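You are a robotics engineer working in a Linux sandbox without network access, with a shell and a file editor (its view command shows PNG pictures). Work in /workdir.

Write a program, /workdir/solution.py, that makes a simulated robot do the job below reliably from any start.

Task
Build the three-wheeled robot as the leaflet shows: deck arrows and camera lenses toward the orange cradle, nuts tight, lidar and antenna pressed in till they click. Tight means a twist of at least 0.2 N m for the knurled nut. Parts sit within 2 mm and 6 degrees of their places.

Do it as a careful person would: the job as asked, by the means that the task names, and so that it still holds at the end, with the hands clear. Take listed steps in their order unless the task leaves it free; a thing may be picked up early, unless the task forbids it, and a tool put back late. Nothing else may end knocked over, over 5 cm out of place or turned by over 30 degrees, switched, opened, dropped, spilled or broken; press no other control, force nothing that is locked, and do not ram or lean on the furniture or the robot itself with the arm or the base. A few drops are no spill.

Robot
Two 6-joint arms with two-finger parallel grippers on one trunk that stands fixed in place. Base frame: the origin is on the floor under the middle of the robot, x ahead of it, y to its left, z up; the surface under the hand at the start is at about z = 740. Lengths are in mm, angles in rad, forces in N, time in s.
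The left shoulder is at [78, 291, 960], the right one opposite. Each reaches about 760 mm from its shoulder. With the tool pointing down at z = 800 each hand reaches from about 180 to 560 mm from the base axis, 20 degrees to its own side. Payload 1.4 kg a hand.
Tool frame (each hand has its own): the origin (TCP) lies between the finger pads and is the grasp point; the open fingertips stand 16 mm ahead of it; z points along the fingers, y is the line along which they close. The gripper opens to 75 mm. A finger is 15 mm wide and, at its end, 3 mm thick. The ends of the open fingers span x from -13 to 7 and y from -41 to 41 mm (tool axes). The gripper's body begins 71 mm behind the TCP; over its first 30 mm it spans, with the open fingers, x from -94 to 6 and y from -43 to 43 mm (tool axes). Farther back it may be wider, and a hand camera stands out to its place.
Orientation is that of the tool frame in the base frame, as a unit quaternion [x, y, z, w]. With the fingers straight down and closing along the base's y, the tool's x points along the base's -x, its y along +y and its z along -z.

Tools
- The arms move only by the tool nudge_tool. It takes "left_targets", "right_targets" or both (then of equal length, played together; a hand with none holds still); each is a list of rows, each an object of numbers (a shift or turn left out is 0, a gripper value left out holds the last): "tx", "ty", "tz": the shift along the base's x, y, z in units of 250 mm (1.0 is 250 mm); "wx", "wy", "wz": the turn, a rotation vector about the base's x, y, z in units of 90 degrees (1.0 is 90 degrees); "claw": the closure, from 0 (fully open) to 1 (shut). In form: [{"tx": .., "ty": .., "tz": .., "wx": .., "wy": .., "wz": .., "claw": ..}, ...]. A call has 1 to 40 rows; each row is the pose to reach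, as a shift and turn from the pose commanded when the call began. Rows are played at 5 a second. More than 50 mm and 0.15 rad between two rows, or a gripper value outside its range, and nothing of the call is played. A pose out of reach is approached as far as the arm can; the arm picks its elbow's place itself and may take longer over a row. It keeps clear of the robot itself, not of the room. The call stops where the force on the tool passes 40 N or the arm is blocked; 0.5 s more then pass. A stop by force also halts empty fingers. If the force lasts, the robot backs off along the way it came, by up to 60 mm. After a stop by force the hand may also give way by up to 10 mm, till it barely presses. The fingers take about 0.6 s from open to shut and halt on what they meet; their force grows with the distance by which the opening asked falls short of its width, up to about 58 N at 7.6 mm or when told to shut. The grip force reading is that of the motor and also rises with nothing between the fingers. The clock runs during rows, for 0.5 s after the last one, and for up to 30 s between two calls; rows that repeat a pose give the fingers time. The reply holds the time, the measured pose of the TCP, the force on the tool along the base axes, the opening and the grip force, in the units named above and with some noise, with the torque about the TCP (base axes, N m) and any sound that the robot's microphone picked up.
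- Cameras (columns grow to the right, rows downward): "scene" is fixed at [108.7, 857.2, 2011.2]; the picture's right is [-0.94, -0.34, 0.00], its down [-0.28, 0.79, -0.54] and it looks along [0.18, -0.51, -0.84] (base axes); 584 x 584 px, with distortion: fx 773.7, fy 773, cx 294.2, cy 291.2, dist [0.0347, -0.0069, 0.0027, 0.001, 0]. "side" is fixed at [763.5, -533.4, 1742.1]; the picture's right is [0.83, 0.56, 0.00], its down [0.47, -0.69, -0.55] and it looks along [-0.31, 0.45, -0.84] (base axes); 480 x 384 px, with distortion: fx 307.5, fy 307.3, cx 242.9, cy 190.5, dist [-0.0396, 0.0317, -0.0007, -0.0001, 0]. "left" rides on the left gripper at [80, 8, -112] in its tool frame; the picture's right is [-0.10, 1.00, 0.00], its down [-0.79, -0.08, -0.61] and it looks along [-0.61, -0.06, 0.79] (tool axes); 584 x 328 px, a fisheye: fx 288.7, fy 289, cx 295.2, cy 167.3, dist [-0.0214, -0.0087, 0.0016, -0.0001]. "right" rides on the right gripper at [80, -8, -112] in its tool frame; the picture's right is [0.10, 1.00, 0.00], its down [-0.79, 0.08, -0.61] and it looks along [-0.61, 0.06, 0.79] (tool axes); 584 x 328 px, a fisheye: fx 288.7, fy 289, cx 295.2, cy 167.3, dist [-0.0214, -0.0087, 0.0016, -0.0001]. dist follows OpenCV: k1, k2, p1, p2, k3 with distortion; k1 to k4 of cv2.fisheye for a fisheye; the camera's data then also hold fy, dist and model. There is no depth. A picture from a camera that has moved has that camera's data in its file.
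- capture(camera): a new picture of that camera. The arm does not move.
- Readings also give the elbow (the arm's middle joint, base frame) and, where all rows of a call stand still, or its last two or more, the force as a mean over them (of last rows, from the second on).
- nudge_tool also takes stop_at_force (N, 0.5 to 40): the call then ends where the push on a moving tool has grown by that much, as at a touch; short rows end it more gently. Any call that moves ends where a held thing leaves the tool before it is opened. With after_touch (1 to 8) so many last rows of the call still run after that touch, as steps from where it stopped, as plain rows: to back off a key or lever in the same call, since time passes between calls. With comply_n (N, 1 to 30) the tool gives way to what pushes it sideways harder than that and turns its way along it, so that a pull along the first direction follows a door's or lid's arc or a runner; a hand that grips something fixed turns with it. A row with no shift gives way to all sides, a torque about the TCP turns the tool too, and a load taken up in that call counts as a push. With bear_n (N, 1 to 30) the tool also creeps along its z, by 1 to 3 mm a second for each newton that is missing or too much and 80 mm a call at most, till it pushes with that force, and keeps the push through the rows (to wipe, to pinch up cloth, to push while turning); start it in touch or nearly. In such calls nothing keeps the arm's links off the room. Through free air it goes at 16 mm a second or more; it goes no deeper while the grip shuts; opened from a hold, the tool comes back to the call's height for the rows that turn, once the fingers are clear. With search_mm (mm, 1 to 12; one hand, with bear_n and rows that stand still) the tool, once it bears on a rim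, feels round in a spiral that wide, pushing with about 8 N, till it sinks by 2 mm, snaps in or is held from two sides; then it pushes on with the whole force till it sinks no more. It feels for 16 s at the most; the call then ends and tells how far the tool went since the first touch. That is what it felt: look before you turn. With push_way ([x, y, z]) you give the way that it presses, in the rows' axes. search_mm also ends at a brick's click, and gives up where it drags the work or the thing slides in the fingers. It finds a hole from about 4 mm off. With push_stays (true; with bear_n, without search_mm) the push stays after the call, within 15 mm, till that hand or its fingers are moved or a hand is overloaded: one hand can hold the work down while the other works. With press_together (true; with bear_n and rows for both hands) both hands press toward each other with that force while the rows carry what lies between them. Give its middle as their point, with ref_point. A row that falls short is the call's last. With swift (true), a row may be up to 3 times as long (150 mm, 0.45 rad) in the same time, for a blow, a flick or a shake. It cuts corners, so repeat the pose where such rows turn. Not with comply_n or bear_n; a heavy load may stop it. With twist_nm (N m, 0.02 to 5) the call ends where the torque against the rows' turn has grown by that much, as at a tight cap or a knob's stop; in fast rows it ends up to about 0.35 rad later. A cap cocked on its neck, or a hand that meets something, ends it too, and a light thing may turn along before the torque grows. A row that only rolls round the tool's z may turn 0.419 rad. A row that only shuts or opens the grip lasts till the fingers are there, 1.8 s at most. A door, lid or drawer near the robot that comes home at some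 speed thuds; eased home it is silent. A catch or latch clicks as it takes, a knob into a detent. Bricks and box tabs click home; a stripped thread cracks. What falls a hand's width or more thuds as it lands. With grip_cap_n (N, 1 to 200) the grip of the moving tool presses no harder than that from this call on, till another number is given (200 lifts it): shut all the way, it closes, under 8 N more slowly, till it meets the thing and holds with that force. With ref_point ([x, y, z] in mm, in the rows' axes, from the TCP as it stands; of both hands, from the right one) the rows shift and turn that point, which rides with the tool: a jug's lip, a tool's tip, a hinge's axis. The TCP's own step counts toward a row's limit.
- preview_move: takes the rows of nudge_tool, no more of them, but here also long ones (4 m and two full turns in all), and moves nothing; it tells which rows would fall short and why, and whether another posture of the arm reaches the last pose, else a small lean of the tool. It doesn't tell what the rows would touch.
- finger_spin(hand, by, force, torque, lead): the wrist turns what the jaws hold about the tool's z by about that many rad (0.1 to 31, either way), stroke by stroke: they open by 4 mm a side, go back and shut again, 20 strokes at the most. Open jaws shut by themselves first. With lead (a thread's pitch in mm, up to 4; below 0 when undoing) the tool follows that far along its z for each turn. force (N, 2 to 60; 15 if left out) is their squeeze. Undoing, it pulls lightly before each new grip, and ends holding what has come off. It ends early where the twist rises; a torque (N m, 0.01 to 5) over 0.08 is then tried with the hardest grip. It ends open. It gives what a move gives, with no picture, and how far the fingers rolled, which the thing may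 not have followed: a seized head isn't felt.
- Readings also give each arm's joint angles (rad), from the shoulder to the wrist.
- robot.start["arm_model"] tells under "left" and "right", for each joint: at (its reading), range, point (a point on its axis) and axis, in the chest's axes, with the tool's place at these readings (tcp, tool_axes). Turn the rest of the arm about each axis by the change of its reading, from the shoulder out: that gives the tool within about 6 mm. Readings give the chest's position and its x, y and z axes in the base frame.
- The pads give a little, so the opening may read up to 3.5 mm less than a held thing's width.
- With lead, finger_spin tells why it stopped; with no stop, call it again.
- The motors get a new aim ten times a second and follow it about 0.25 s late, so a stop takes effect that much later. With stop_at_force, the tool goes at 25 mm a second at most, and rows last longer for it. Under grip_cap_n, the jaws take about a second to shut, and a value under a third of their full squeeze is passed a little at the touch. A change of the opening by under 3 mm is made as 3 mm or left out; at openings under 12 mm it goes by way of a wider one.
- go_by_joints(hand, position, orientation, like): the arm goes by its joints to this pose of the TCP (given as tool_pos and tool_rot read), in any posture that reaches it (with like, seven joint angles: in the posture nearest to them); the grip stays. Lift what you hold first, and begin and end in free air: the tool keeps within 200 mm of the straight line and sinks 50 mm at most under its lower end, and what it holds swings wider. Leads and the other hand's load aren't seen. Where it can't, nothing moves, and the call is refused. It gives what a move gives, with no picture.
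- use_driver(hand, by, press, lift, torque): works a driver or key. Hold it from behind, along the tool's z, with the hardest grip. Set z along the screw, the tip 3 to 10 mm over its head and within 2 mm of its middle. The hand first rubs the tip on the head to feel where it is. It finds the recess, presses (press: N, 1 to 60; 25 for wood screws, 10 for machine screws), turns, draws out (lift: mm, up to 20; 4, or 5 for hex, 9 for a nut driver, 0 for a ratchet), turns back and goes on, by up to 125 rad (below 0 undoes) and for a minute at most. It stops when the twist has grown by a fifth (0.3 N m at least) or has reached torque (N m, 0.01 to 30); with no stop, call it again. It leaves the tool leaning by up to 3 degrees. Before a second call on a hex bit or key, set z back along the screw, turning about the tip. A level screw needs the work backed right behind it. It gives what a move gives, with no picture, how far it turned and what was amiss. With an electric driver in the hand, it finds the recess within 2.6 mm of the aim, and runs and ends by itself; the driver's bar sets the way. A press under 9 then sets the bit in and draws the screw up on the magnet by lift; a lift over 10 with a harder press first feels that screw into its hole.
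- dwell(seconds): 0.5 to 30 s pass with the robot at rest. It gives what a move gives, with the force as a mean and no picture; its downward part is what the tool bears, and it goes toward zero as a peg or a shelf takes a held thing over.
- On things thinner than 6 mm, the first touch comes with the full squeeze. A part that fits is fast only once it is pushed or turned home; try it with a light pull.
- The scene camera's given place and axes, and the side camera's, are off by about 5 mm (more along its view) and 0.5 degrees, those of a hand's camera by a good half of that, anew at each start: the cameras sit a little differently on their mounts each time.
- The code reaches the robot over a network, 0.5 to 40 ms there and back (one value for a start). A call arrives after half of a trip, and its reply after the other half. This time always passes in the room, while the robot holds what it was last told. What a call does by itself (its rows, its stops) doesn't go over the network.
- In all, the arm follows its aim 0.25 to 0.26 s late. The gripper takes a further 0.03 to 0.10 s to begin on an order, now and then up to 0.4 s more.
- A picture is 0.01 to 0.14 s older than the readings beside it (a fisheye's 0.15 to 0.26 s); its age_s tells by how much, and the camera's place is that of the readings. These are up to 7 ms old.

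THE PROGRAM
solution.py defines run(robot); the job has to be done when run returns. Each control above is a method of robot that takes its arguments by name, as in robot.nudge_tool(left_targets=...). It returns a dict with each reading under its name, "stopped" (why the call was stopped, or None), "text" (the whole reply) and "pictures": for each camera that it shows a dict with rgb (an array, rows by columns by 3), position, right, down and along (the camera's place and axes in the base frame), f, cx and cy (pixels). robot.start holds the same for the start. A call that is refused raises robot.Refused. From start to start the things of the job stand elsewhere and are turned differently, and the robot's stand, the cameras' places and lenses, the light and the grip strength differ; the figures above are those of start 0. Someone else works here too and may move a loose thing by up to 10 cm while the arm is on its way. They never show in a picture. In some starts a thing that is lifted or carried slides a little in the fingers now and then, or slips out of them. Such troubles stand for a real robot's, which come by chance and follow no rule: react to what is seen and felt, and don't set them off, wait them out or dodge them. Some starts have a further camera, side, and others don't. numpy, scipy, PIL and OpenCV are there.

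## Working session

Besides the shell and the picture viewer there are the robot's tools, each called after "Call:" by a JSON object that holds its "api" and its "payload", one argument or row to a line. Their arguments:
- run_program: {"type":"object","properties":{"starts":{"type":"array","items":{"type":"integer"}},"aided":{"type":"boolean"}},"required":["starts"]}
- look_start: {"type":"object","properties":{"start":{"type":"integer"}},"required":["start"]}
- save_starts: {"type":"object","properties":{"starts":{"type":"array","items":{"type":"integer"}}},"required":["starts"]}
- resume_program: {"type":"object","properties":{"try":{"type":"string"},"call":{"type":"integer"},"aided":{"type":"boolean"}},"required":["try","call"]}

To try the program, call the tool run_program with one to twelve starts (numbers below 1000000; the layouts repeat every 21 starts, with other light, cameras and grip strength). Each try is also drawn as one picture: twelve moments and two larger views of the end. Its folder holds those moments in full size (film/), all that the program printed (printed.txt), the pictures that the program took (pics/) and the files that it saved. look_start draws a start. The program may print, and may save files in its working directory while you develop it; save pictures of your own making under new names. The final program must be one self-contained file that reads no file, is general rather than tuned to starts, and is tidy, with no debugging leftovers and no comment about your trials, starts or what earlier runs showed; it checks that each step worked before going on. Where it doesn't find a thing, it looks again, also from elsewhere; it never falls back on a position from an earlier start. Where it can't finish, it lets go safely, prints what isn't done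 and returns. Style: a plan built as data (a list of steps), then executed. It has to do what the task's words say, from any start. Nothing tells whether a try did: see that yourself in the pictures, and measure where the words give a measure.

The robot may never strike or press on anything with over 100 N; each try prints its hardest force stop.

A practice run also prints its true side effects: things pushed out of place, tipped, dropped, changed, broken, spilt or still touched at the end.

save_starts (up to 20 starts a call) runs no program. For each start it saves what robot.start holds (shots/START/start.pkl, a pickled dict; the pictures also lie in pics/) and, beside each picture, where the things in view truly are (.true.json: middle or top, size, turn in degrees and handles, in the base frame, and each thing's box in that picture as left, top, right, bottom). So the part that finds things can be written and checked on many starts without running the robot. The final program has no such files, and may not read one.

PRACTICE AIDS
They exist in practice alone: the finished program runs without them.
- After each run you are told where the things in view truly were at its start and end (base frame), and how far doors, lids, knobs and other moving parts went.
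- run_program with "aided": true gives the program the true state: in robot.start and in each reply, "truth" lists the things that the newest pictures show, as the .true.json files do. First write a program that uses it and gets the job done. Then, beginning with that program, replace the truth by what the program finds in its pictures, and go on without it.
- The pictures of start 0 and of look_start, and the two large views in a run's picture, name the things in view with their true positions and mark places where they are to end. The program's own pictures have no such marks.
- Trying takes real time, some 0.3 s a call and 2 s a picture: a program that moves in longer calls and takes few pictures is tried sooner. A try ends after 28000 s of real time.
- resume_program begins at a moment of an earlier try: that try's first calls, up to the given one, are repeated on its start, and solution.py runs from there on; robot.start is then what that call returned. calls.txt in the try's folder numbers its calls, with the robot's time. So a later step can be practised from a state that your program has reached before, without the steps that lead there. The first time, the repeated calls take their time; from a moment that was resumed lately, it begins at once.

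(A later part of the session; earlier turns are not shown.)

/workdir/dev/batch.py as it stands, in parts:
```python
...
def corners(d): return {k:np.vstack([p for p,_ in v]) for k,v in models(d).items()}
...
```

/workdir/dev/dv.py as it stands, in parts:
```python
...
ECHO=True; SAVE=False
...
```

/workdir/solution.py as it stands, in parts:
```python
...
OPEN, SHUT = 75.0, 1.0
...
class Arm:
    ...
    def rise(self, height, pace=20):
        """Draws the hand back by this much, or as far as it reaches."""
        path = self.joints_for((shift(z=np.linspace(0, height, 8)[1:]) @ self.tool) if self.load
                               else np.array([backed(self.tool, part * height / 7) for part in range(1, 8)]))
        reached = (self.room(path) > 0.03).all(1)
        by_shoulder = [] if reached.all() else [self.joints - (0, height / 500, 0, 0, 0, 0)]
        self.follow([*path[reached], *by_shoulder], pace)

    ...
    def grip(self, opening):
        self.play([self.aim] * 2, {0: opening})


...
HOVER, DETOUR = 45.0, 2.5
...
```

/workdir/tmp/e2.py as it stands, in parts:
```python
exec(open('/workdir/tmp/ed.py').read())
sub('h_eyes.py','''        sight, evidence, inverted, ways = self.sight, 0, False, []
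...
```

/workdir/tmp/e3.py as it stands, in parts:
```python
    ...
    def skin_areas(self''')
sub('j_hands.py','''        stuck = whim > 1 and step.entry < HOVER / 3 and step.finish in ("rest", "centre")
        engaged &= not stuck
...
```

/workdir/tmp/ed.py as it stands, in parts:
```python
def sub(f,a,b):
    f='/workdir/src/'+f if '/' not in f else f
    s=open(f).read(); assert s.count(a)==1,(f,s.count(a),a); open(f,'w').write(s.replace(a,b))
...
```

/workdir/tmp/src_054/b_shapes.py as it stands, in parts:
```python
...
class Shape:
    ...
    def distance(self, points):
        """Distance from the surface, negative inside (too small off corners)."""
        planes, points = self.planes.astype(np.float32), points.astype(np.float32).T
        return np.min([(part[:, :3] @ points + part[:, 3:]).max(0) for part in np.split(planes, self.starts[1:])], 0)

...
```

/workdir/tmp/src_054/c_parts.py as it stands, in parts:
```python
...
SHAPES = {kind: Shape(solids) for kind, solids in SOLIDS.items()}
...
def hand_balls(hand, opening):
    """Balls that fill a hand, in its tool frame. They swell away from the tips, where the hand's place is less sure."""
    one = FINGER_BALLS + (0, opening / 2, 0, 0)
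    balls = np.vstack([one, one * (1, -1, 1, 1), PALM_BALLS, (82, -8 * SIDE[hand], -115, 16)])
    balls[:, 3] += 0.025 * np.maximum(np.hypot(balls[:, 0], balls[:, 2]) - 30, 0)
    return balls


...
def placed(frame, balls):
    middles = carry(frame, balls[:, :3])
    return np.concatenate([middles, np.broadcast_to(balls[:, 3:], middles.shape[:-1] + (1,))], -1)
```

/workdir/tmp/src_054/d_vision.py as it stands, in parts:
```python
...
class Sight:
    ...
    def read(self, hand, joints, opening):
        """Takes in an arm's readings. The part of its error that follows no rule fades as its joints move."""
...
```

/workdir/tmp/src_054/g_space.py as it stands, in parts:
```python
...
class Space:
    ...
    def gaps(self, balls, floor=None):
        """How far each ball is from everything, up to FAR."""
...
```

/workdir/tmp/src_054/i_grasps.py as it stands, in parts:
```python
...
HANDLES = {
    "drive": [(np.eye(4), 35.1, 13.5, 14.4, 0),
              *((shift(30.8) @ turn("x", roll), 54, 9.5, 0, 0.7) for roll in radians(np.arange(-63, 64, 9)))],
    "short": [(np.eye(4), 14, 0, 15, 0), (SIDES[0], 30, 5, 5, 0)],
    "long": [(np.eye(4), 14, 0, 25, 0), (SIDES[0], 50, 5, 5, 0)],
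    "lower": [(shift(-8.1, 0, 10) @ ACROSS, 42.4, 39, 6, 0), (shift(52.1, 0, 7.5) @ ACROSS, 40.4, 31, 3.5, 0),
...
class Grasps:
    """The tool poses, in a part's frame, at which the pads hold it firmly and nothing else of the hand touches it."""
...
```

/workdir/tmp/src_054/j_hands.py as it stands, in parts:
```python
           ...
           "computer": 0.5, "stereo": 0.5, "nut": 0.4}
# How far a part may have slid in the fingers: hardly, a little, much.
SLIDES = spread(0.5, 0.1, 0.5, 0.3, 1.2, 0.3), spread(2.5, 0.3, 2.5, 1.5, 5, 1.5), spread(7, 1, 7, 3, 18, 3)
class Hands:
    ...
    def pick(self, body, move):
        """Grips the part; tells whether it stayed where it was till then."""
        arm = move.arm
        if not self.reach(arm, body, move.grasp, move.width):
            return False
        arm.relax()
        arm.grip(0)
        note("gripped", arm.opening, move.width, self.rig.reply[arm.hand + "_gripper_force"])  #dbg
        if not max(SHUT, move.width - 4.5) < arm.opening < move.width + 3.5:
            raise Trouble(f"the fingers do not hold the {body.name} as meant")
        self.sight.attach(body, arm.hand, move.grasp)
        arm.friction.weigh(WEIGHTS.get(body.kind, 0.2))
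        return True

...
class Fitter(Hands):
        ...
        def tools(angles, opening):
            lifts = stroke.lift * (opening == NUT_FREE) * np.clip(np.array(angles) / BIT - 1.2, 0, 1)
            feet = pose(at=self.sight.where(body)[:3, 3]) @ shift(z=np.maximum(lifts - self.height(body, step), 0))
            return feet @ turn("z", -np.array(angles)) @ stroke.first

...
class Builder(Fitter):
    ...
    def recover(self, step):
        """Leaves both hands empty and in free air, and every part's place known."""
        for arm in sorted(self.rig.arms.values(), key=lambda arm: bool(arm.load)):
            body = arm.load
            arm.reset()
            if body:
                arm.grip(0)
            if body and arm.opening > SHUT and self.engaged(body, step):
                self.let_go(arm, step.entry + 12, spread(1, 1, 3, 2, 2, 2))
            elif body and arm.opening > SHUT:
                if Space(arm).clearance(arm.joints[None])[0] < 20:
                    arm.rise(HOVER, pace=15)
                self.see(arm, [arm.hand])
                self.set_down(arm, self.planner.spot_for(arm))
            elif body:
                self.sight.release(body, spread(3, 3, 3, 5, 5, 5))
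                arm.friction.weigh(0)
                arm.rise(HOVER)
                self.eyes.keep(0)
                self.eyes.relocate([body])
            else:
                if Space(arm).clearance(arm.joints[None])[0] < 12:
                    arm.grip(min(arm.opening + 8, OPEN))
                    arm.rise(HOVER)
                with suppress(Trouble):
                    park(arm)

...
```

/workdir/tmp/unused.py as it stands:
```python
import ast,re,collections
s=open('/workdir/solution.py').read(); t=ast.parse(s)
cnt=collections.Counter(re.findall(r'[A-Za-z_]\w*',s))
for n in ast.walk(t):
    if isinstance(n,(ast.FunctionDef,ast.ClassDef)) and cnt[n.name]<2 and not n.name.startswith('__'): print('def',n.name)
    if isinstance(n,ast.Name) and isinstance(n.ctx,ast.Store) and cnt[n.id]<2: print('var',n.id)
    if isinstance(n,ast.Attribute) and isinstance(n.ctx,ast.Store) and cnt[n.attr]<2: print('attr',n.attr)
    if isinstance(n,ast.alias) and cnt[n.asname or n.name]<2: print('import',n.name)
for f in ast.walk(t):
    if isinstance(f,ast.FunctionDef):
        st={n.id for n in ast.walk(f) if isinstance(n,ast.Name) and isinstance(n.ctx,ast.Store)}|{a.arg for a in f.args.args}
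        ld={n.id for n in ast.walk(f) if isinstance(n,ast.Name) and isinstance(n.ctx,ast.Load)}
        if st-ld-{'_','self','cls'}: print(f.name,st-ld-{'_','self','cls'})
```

View /workdir/tmp/b.png

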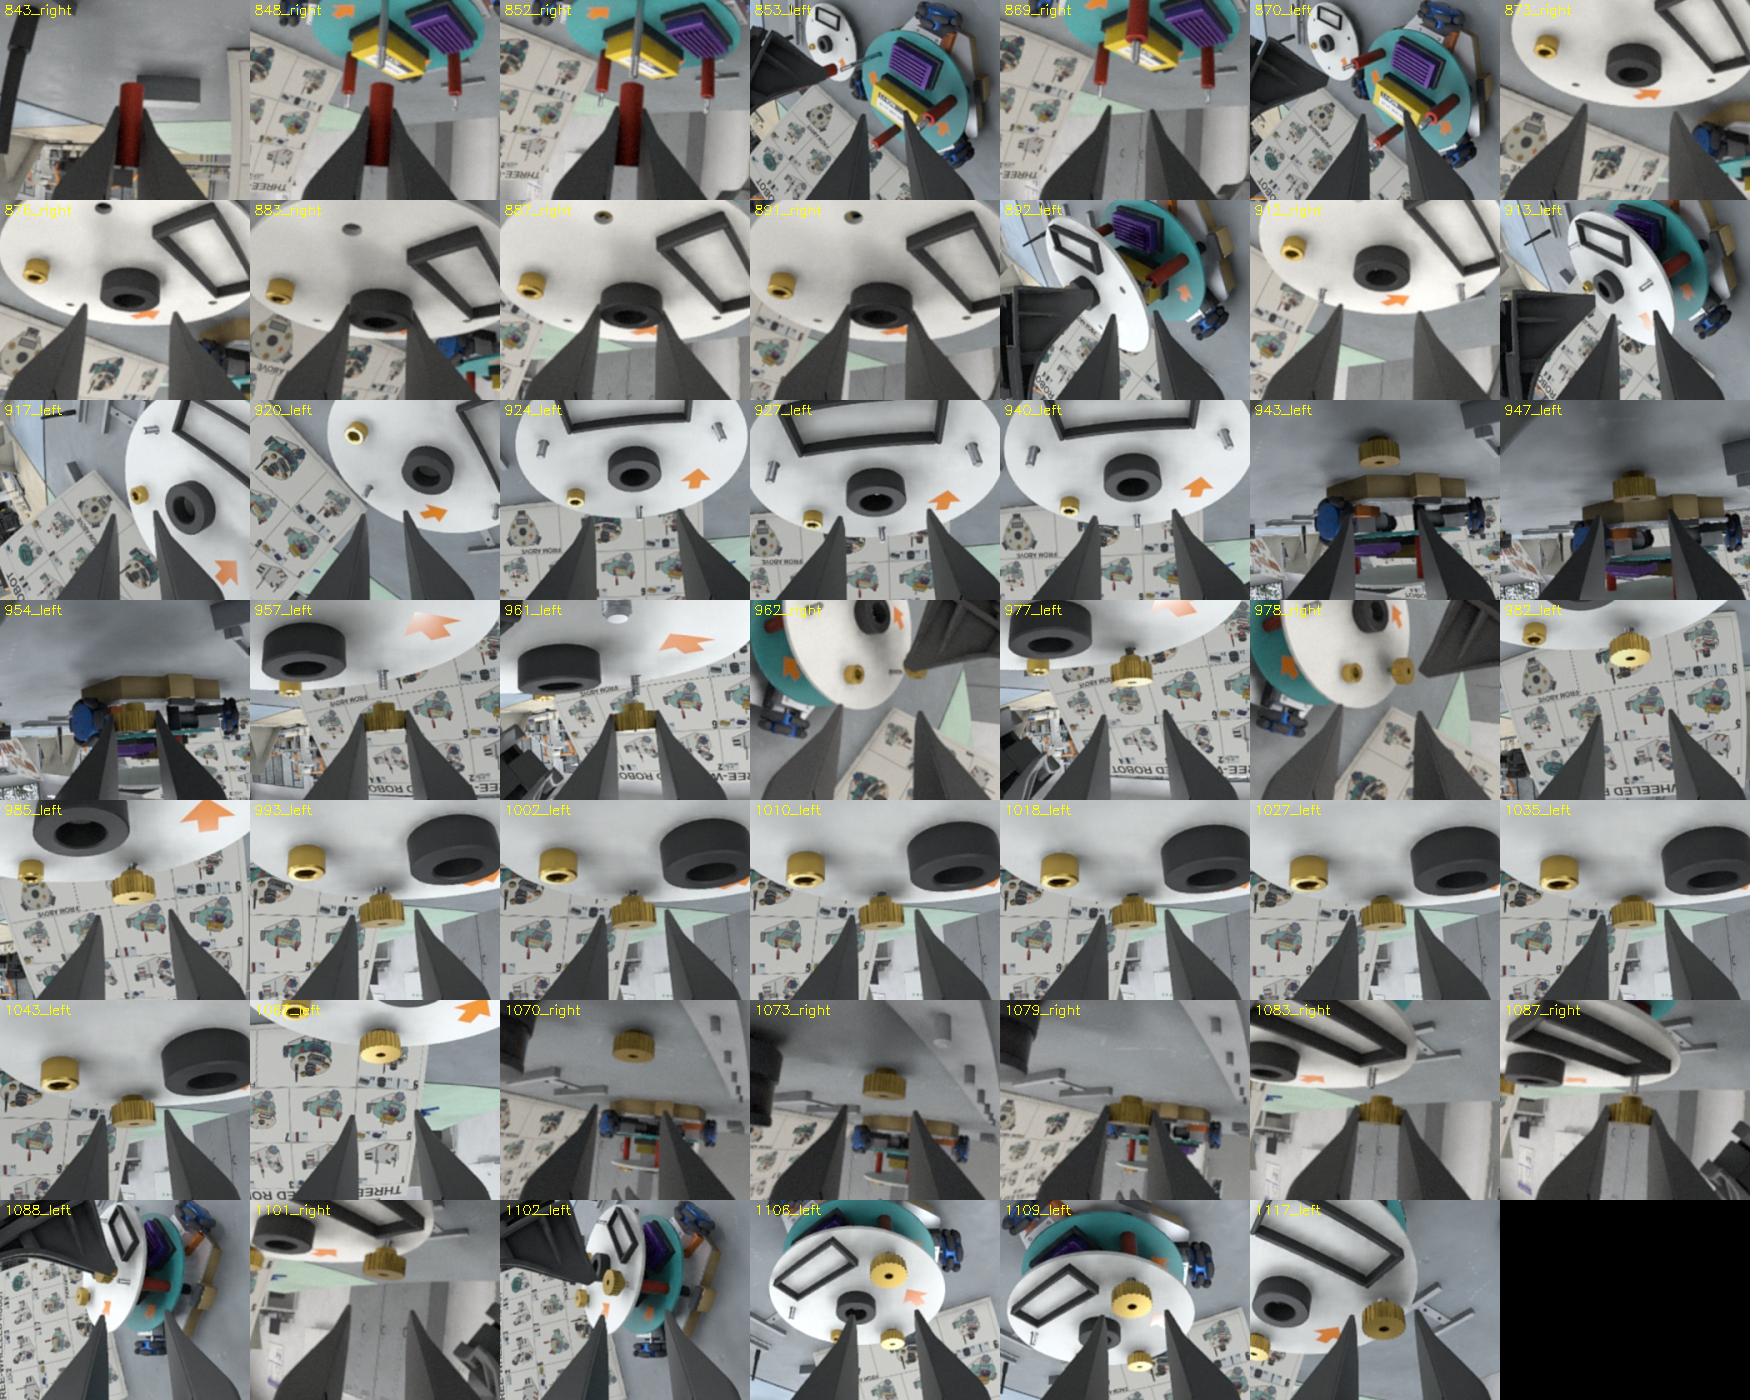

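View /workdir/tmp/a.png

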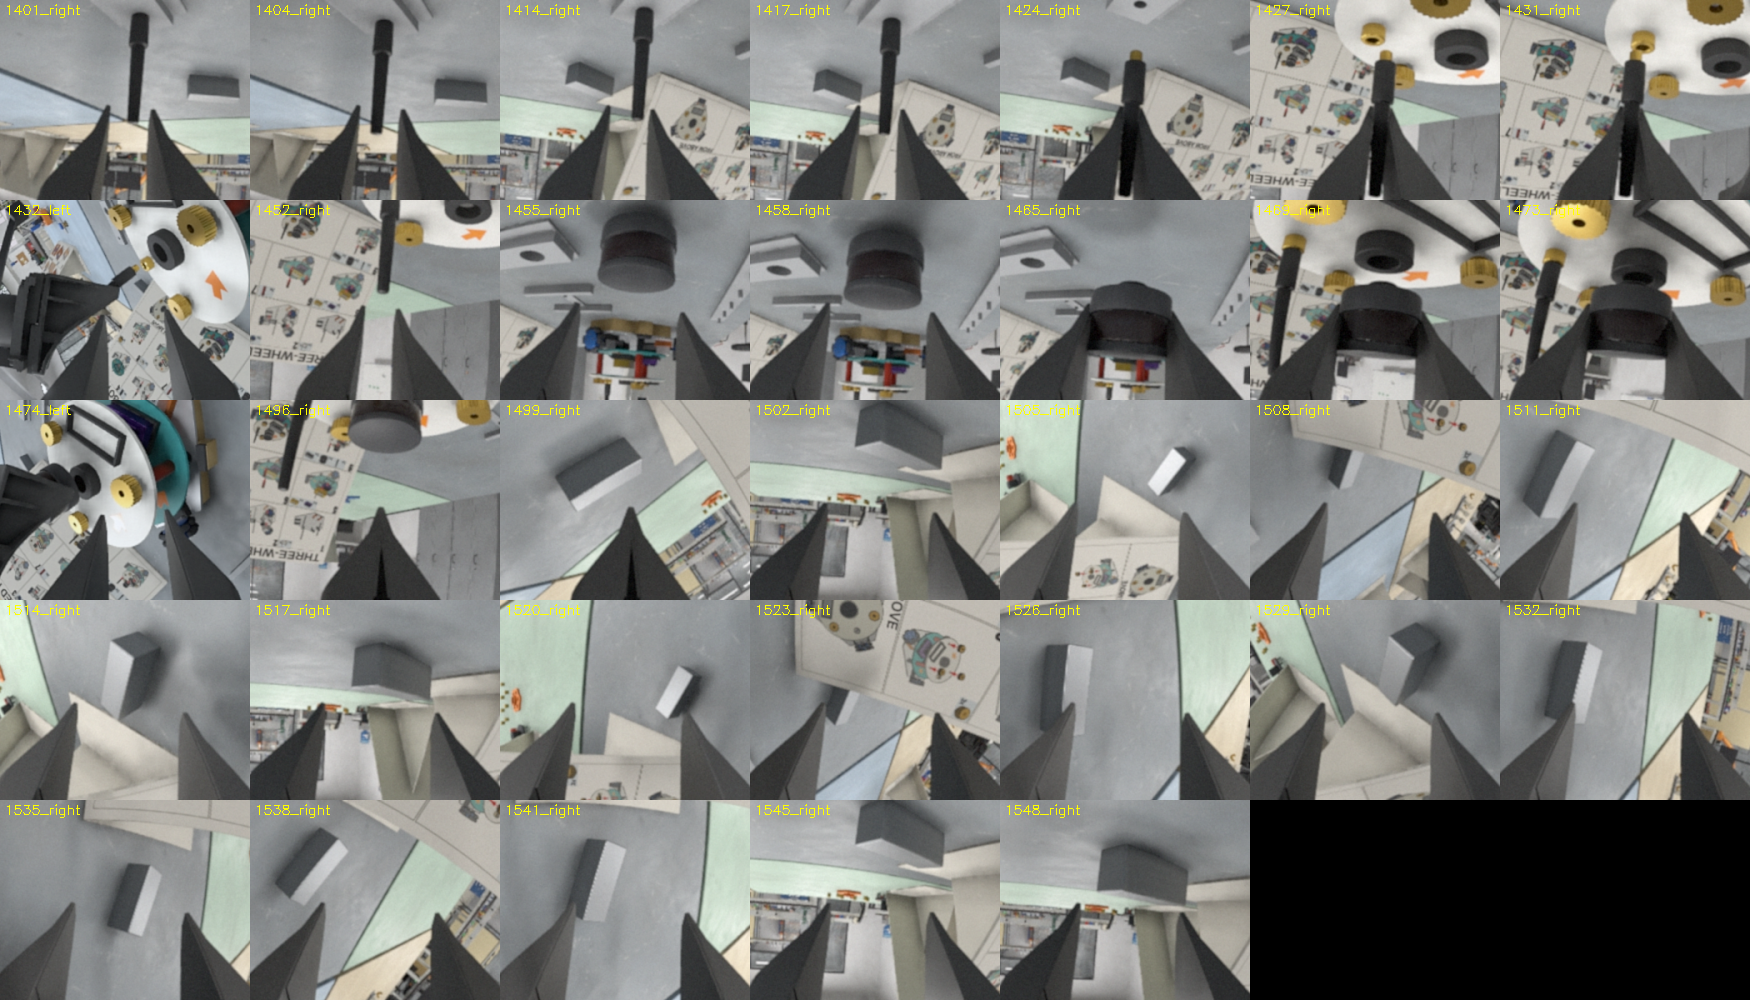

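```bash
cd /workdir; cat runs/0[345]*_*/notes.txt 2>/dev/null | grep -a "\] gripped" | awk '$5==8.30{print $4"/"$6}' | sort -n | tr '\n' ' '; echo; grep -a -c "hold the antenna" runs/0[345]*/printed.txt | grep -v ":0"; echo; grep -a -h "Trying again" runs/04[5-8]*/printed.txt runs/054*/printed.txt | sed 's/row [0-9]*/row/; s/left\|right/X/g' | sort | uniq -c | sort -rn | cut -c1-150; sed -n 950,966p runs/054_start347/calls.txt; echo; sed -n 1332,1360p runs/054_start349/calls.txt; cat runs/054_start349/pics/1404_right.json
```

```text
7.70/55.00 7.80/51.10 8.00/55.00 8.10/55.20 8.20/49.90 8.20/50.70 8.20/54.10 8.20/56.00 8.20/56.00 8.20/56.60 8.20/58.90 8.30/54.00 8.30/55.20 8.30/55.40 8.30/56.90 8.40/50.80 8.40/51.30 8.40/51.30 8.40/52.80 8.40/52.90 8.40/53.20 8.40/55.60 8.40/57.80 8.40/58.90 8.40/59.00 8.60/49.90 8.60/50.10 8.60/50.70 8.60/52.70 8.60/53.40 8.60/53.40 8.60/53.50 8.60/54.20 8.60/56.30 8.60/57.90 8.70/50.50 8.70/52.40 8.70/52.50 8.70/52.50 8.70/53.40 8.70/56.40 8.70/57.00 8.80/49.60 8.80/49.80 8.80/50.40 8.80/50.70 8.80/51.30 8.80/51.60 8.80/51.80 8.80/52.40 8.80/53.30 8.80/53.30 8.80/55.90 8.80/59.30 8.90/49.40 8.90/52.80 9.00/56.50 11.30/56.10 11.80/53.10 11.90/56.10 12.10/53.80 12.20/56.50 12.20/59.10 12.20/59.40 12.50/52.80 
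runs/042_start261/printed.txt:1
runs/042_start265/printed.txt:1
runs/042_start272/printed.txt:1
runs/047_start324/printed.txt:1
runs/051_start1/printed.txt:2
runs/051_start6/printed.txt:2
runs/054_start347/printed.txt:2
runs/054_start349/printed.txt:1

     19 Trying again: the X arm was stopped: stopped in row (X hand): the held thing X the tool; the commanded pose is now the measured one.
     16 Trying again: the fingers do not hold the stereo camera as meant.
     13 Trying again: the drive unit does not sit X.
      4 Trying again: the fingers do not hold the antenna as meant.
      4 Trying again: the fingers do not get down beside the battery.
      3 Trying again: the nut does not get tight.
      2 Trying again: the upper deck does not sit X.
      2 Trying again: the stereo camera does not go into its seat.
      1 Trying again: the long spacer does not sit X.
      1 Trying again: the fingers do not hold the drive unit as meant.
      1 Trying again: the fingers do not get down beside the stereo camera.
      1 Trying again: the fingers do not get down beside the short spacer.
      1 Trying again: the fingers do not get down beside the nut.
      1 Trying again: the fingers do not get down beside the lidar.
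      1 Trying again: the fingers do not get down beside the computer.
      1 Trying again: the fingers catch on something beside the nut.
      1 Trying again: the drive unit was not to be seen.
      1 Trying again: the drive unit does not go into its seat.
      1 Trying again: the battery rides on the rim of its pocket.
      1 Trying again: the battery does not sit X.
      1 Trying again: the antenna does not sit X.
      1 Trying again: the X arm was stopped: X hand out of reach, approached as far as the arm can.
950 1680.3 s nudge_tool
951 1681.3 s dwell
952 1681.3 s capture
953 1682.5 s nudge_tool
954 1683.5 s dwell
955 1683.5 s capture
956 1686.0 s nudge_tool
957 1686.9 s nudge_tool
958 1688.0 s nudge_tool
959 1689.1 s nudge_tool
960 1691.5 s nudge_tool
961 1695.6 s nudge_tool
962 1702.7 s nudge_tool
963 1703.7 s dwell
964 1703.7 s capture
965 1705.9 s nudge_tool
966 1706.9 s dwell

1332 2306.1 s dwell
1333 2306.1 s capture
1334 2314.1 s nudge_tool
1335 2315.1 s dwell
1336 2315.1 s capture
1337 2316.3 s nudge_tool
1338 2317.3 s dwell
1339 2317.3 s capture
1340 2318.5 s nudge_tool
1341 2321.4 s nudge_tool
1342 2322.3 s nudge_tool
1343 2323.4 s nudge_tool
1344 2324.6 s nudge_tool
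1345 2326.9 s nudge_tool
1346 2330.7 s nudge_tool
1347 2339.0 s nudge_tool
1348 2340.0 s dwell
1349 2340.0 s capture
1350 2341.3 s nudge_tool
1351 2342.3 s dwell
1352 2342.3 s capture
1353 2343.5 s nudge_tool
1354 2346.3 s nudge_tool
1355 2347.2 s nudge_tool
1356 2348.3 s nudge_tool
1357 2350.8 s nudge_tool
1358 2351.8 s dwell
1359 2351.8 s capture
1360 2356.0 s nudge_tool
{"position": [491.3, -235.6, 858.1], "right": [0.4968, 0.8679, 0.004], "down": [0.0714, -0.0455, 0.9964], "along": [0.8649, -0.4947, -0.0845], "f": 288.7, "cx": 295.2, "cy": 167.3, "fy": 289.0, "dist": [-0.0214, -0.0087, 0.0016, -0.0001], "model": "fisheye", "age_s": 0.207}
```

```bash
cd /workdir; grep -n -A2 '"antenna"' src/c_parts.py; cat > tmp/v4.py <<'EOF'
exec(open('/workdir/dev/dv.py').read()); ECHO=False
import re,collections
D=collections.defaultdict(list)
for f in glob.glob('/workdir/runs/04[2-8]_*/notes.txt'):
    for m in re.finditer(r'\] gripped (\S+) (\S+)',open(f,errors='ignore').read()): D[float(m[2])].append(float(m[1])-float(m[2]))
for w in sorted(D): a=np.sort(D[w]); print(w,len(a),a[:4].round(1),np.median(a).round(1),a[-8:].round(1))
for kind in HANDLES:
    g=Grasps(kind); gaps=np.zeros(len(g.tools))
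    for w in set(g.widths):
        k=g.widths==w; b=placed(g.tools[k],hand_balls('left',w+5)); gaps[k]=(SHAPES[kind].distance(b[...,:3].reshape(-1,3)).reshape(k.sum(),-1)-b[...,3]).min(1)
    print(kind,len(gaps),np.histogram(gaps,[0,.6,.7,.8,.9,1,1.25,1.5,2,2.3,9])[0])
EOF
python tmp/v4.py
```

```text
105:    "antenna": [cylinder(3.2, -8, 0, "brass", sides=12), cylinder(6.2, 0, 24.4, "black", sides=16),
106-                cylinder(4.6, 24.4, 78, "black", top_radius=3.6, sides=16)],
107-    "finger+": finger(1),
--
144:    "antenna": Kind("antenna", np.array([np.eye(4), turn("y", radians(91))]), ROUND),
145-    "long": Kind("long spacer", np.array([np.eye(4), LYING]), ROUND_BOTH_WAYS, tilts=radians(6)),
146-    "nut": Kind("nut", UPRIGHT, ROUND, (turn("y", radians(38)), *TUMBLES[3:])),
2.3 9 [-0.3 -0.3 -0.2 -0.2] -0.2 [-0.3 -0.2 -0.2 -0.2 -0.1  0.   0.   0.1]
8.3 40 [-0.2 -0.1 -0.1 -0.1] 0.4 [0.5 0.6 0.6 0.7 3.  3.6 3.9 4.2]
14.0 233 [-1.1 -1.1 -1.1 -1.1] -0.5 [0.1 0.1 0.1 0.1 0.1 0.1 0.1 0.2]
22.6 24 [0.4 0.4 0.4 0.4] 0.5 [0.6 0.7 0.7 0.7 0.7 0.7 0.7 0.8]
23.0 8 [0.2 0.2 0.2 0.2] 0.2 [0.2 0.2 0.2 0.2 0.2 0.2 0.2 0.2]
26.2 110 [-1.1 -1.1 -1.1 -1.1] -0.7 [-0.3 -0.3 -0.3 -0.3 -0.2 -0.2 -0.1 -0.1]
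33.0 15 [-0.3 -0.2 -0.2 -0.2] 0.0 [0.  0.1 0.1 0.1 0.2 0.2 0.2 0.4]
35.1 127 [-4.7  0.1  0.2  0.2] 0.5 [ 0.7  0.8  0.9  1.5 10.3 10.4 10.5 13.9]
35.3 39 [-0.3 -0.3 -0.3 -0.2] 0.1 [0.2 0.2 0.2 0.3 0.3 0.3 0.4 0.5]
37.0 39 [-1.1 -1.  -1.  -1. ] -0.6 [0.  0.1 0.1 0.1 0.1 0.1 0.2 0.2]
40.4 4 [-0.4 -0.4 -0.3 -0.1] -0.3 [-0.4 -0.4 -0.3 -0.1]
42.4 40 [-0.4 -0.4 -0.4 -0.3] 0.0 [0.1 0.1 0.1 0.2 0.2 0.2 0.2 0.2]
46.2 34 [0.4 1.  1.8 1.9] 2.5 [2.8 2.8 2.8 2.8 2.8 2.8 2.8 3. ]
54.0 59 [-1.6 -1.5 -1.5 -1.5] -1.2 [-0.8 -0.8 -0.8 -0.7 -0.7 -0.6 -0.5 -0.4]
55.2 35 [-0.5 -0.5 -0.5 -0.5] -0.3 [-0.2 -0.2 -0.2 -0.2 -0.1 -0.1 -0.1  0. ]
62.4 4 [-0.4 -0.4 -0.3 -0.3] -0.3 [-0.4 -0.4 -0.3 -0.3]
64.6 2 [0.5 0.5] 0.5 [0.5 0.5]
65.1 14 [-0.1 -0.1  0.   0.1] 0.1 [0.1 0.1 0.1 0.1 0.2 0.2 0.2 0.2]
71.0 10 [0.  0.1 0.2 0.4] 0.4 [0.2 0.4 0.4 0.4 0.5 0.5 0.5 0.7]
drive 3129 [   1    6    3    0    2    8   15   25  638 2431]
short 538 [  0   0   0   0   0   0   0   0   0 538]
long 826 [  0   0   0   0   0   0   0   2  29 795]
lower 387 [ 11   8   6  24   4  14  32  50  48 190]
upper 902 [100  61  24 146  26 131  99 131  24 160]
nut 221 [  0   0   0   0   0   0   0   0   0 221]
battery 1301 [   1    1    0    0    0    0    9   36  232 1022]
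computer 1036 [  0   0   0   0   0   0   0  35   7 994]
stereo 2072 [   0    0    0    0    0    0    0   12  290 1770]
lidar 444 [  0   0   1  65 153  48  16  16   9 136]
antenna 753 [ 31  20  12  14  14  16  12  18 145 471]
```

```bash
cd /workdir; for f in $(grep -a -l "gripped 1[12]\.[0-9]* 8.30" runs/0[345]*/notes.txt); do echo "== $f"; grep -av "   fit\|  rub\|  doubt\|candidate" $f | grep -a -B3 -A7 -m1 "gripped 1[12]\.[0-9]* 8.30" | cut -c1-150; done 2>/dev/null | head -90
```

```text
== runs/042_start261/notes.txt
[1886 4654s] plan antenna direct 0.95 best 0.95 pick 0.42 seat 0.64
[1886 4654s] move right 8.30 True [607.63 -23.22 868.45] [-5.32 57.44 79.48 -8.64  1.32  0.97] [25.77 46.55 71.41 10.3  -1.87 -0.82]
[1893 4662s] pick miss [ 1.68 -2.28  1.18  0.03  0.04 -0.64] above 37.00 opening 24.30
[1896 4664s] gripped 11.90 8.30 56.10
[1896 4664s] TROUBLE the fingers do not hold the antenna as meant 
[1900 4672s] plan antenna direct 1.41 best 1.41 pick 0.73 seat 0.64
[1900 4672s] move right 8.30 True [607.64 -23.23 868.45] [ 0.41 60.41 69.41  4.26 27.63 23.65] [25.77 45.97 70.07 12.21 -1.88 -0.83]
[1908 4680s] pick miss [ 2.8   0.76  0.72 -0.28  0.21  0.54] above 37.00 opening 24.30
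[1911 4682s] gripped 8.20 8.30 56.00
[1914 4686s]   see (0.90) 2.68 0.86
[1914 4686s]   see (0.92) 4.85 0.84
== runs/042_start265/notes.txt
[1404 4173s] plan antenna direct 0.76 best 0.76 pick 0.36 seat 0.49
[1404 4173s] move right 8.30 True [554.42  28.   868.89] [ 4.75 46.92 91.25  4.57 26.72 29.86] [34.55 40.43 75.53 19.98  2.95  3.47]
[1415 4184s] pick miss [ 3.93 -0.76 -4.59  0.16  0.56  0.63] above 37.00 opening 24.30
[1420 4187s] gripped 12.50 8.30 52.80
[1420 4187s] TROUBLE the fingers do not hold the antenna as meant 
[1424 4194s] plan antenna direct 1.71 best 1.71 pick 1.30 seat 0.49
[1424 4194s] move right 8.30 True [554.44  27.99 868.89] [-1.66 43.28 99.04 -6.74  0.05 -0.25] [34.53 40.93 74.13 20.88  2.94  3.46]
[1435 4205s] pick miss [ 3.    3.73 -4.84 -0.04  0.82  0.68] above 37.00 opening 24.30
[1438 4207s] TROUBLE the fingers do not get down beside the antenna 
[1441 4212s] plan antenna direct 2.49 best 2.49 pick 2.04 seat 0.49
[1441 4212s] move right 8.30 True [554.44  27.98 868.89] [ -9.65  49.73  83.2   16.31 -33.8  -42.64] [34.56 40.19 74.81 20.96  2.97  3.47]
== runs/042_start272/notes.txt
[1204 3537s] plan antenna direct 0.93 best 0.93 pick 0.42 seat 0.62
[1204 3537s] move right 8.30 True [605.76 -24.53 869.15] [-3.78 57.4  80.23 -8.65  7.64  5.75] [26.02 46.26 72.65  9.63 -1.94 -1.1 ]
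[1213 3547s] pick miss [ 3.39 -0.25 -2.46  0.6   0.66  0.65] above 37.00 opening 24.30
[1218 3551s] gripped 12.20 8.30 56.50
[1218 3551s] TROUBLE the fingers do not hold the antenna as meant 
[1221 3556s] plan antenna direct 1.64 best 1.64 pick 1.12 seat 0.62
[1221 3556s] move right 8.30 True [605.8  -24.6  869.15] [-0.49 59.09 74.62 -1.39 22.57 18.47] [26.01 45.97 71.98 10.58 -1.94 -1.11]
[1232 3567s] pick miss [ 2.03 -4.44 -1.24  1.3   0.3   0.27] above 37.00 opening 24.30
[1235 3569s] gripped 8.70 8.30 56.40
[1238 3573s]   see (0.90) 2.83 0.86
[1238 3573s]   see (0.93) 5.27 0.84
== runs/045_start282/notes.txt
[1129 3968s] plan antenna direct 0.95 best 0.95 pick 0.42 seat 0.64
[1129 3968s] move right 8.30 True [610.76 -18.59 868.68] [-6.05 56.75 80.49 -8.96 -0.6  -0.51] [25.65 46.58 71.18 10.54 -2.75 -1.5 ]
[1138 3977s] pick miss [ 0.1   1.49 -0.8  -0.38  0.05 -0.06] above 37.00 opening 24.30
[1140 3979s] gripped 11.30 8.30 56.10
[1143 3983s]   see (0.91) 1.95 0.87
[1146 3991s]   see (0.90) 1.54 0.87
[1148 3996s] hover [-5.07 -0.22  9.84 -1.98  3.59  0.01]
[1151 3999s]   see (0.89 0.95) 3.11 0.87
[1152 4000s] approach [-0.61  1.27  4.07 -2.02  3.55  0.  ] lean [-2.15  3.93  0.  ]
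[1163 4083s] down [ 0.19  2.32 -6.09  0.36 -0.31 -0.  ] 1.91 to 2.00 stride 5.22 lag [ 0.26 -1.6   0.32 -1.24 -0.52  0.81]
[1165 4106s] press 5 [605.2  -20.21 904.71] F (-0.60 -1.40 8.90) (-0.02 -0.02 0.05) lag [ 0.07  3.47  2.28  5.32 -0.16  0.9 ] 0
== runs/051_start1/notes.txt
[1549 2527s] plan antenna direct 4.66 best 4.66 pick 3.53 seat 0.46
[1549 2527s] move right 8.30 True [ 609.91 -254.02  765.68] [-48.73  47.74 103.22  31.25 -27.02  85.13] [ 11.8   46.66 112.71 -43.52  24.2   11.73]
[1557 2534s] pick miss [ 0.13  0.74  0.67 -0.09  0.02  0.06] above 19.21 opening 24.30
[1559 2535s] gripped 12.10 8.30 53.80
[1559 2535s] TROUBLE the fingers do not hold the antenna as meant 
[1562 2544s] plan antenna direct 22.60 best 22.36 pick 9.65 seat 0.46
[1562 2544s] move right 8.30 False [ 418.88 -484.53  746.26] [-35.71  40.22 105.69  32.28   4.17  98.89] [-33.62  42.84  99.95  39.56   7.55 101.49]
[1569 2552s] pick miss [-0.96 -1.09  0.19  0.11 -0.14  0.19] above 17.79 opening 24.30
[1571 2553s] gripped 11.80 8.30 53.10
[1571 2553s] TROUBLE the fingers do not hold the antenna as meant 
[1571 2553s] FAILED the antenna could not be fitted
== runs/051_start6/notes.txt
[571 1091s] plan antenna direct 27.71 best 13.99 pick 2.85 seat 0.41
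[571 1091s] move right 8.30 False [ 286.53 -494.84  746.26] [21.01 54.25 79.06 47.42 -3.64 72.  ] [-27.22  29.07 125.46  26.33   0.57 -72.22]
[578 1101s] pick miss [-0.87 -0.47  0.05 -0.26 -0.39  0.28] above 17.24 opening 24.30
[580 1102s] gripped 12.20 8.30 59.10
[580 1102s] TROUBLE the fingers do not hold the antenna as meant 
[583 1112s] plan antenna direct 30.53 best 15.10 pick 3.47 seat 0.41
[583 1112s] move right 8.30 False [ 412.5  -141.26  746.26] [20.93 53.15 81.24 45.12 -3.86 71.98] [ 36.39  37.33 110.57  33.    -0.52 -98.62]
[591 1121s] pick miss [ 0.8  -0.88  1.33 -0.18  0.29  0.05] above 17.20 opening 24.30
[593 1123s] gripped 8.40 8.30 59.00
[596 1126s]   see (0.80) 2.34 0.76
[596 1126s]   see (0.82) 3.67 0.76
```

```bash
cd /workdir; cat > tmp/e1.py <<'EOF'
exec(open('/workdir/tmp/ed.py').read())
sub('j_hands.py','''        if not max(SHUT, move.width - 4.5) < arm.opening < move.width + 3.5:''',
'''        if not max(SHUT, move.width - 4.5) < arm.opening < move.width + COLLARS.get(body.kind, 2.5) + 1:''')
sub('j_hands.py','''# How far a part may have slid in the fingers''','''# How much thicker a part is right beside its handle, where the fingertips may come to hold it just as well.
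COLLARS = {"antenna": 4.1, "lidar": 3.1}
# How far a part may have slid in the fingers''')
sub('j_hands.py','''                    arm.grip(min(arm.opening + 8, OPEN))
                    arm.rise(HOVER)''','''                    arm.grip(min(arm.opening + 8, OPEN))
                    arm.rise(max(HOVER, SHAPES[step.kind].corners[:, 2].max()))''')
EOF
python tmp/e1.py; (python tmp/smoke.py 0 & python tmp/smoke.py 1; wait) 2>&1 | cut -c1-200; python dev/build.py; awk 'length>120{print FILENAME": "FNR": "length}' solution.py; python tmp/unused.py; python -c "
import solution as s; print({st.kind: round(float(s.SHAPES[st.kind].corners[:,2].max())) for st in s.PLAN})"; diff solution.py tmp/solution_054.py; rm -rf tmp/src_055; cp -r src tmp/src_055; cp solution.py tmp/solution_055.py
```

```text
051_7 629 629 14 [' set down [ 3.72  4.63  9.55  0.17 -1.13 -0.08]']
051_7 1096 1114 12 [' gripped 47.30 46.20 51.20']
051_6 94 130 0 ['] gripped 35.50 35.10 59.10', '] verify 0.72 [-0.3  -0.11  0.5   0.04  0.11 -0.16] 0.72 [-0.33 ']
Trying again: the right arm was stopped: stopped in row 6 (right hand): the held thing left the tool; the commanded pose is now the measured one.
051_19 90 108 112 [' face -1.00 -0.94 0.74 [-157.49   12.97  144.41]', ' TROUBLE the right arm was stopped: stopped in row 6 (right hand', ' inspected stereo [-0.01 -0.    1.  ] [ 0.02 -0.01  1.  ]']
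Trying again: the fingers do not hold the nut as meant.
Trying again: the fingers do not hold the nut as meant.
051_8 1030 1034 26 ['] gripped 0.00 26.20 0.00', '] TROUBLE the fingers do not hold the nut as meant ', '] inspected nut [0.19 0.37 0.91] [-0.61 -0.    0.8 ]', '] gripped 0.00 26.20 0.00', '] TROUBLE 
051_6 884 905 19 ['] gripped 55.00 55.20 59.60', '] set down [-0.37 -0.07  4.15  0.03  0.13 -0.04]']
built 2875 lines
{'drive': 27, 'short': 15, 'lower': 16, 'computer': 22, 'battery': 30, 'long': 25, 'upper': 17, 'nut': 17, 'antenna': 78, 'lidar': 43, 'stereo': 28}
2229,2230d2228
< # How much thicker a part is right beside its handle, where the fingertips may come to hold it just as well.
< COLLARS = {"antenna": 4.1, "lidar": 3.1}
2289c2287
<         if not max(SHUT, move.width - 4.5) < arm.opening < move.width + COLLARS.get(body.kind, 2.5) + 1:
---
>         if not max(SHUT, move.width - 4.5) < arm.opening < move.width + 3.5:
2822c2820
<                     arm.rise(max(HOVER, SHAPES[step.kind].corners[:, 2].max()))
---
>                     arm.rise(HOVER)
```

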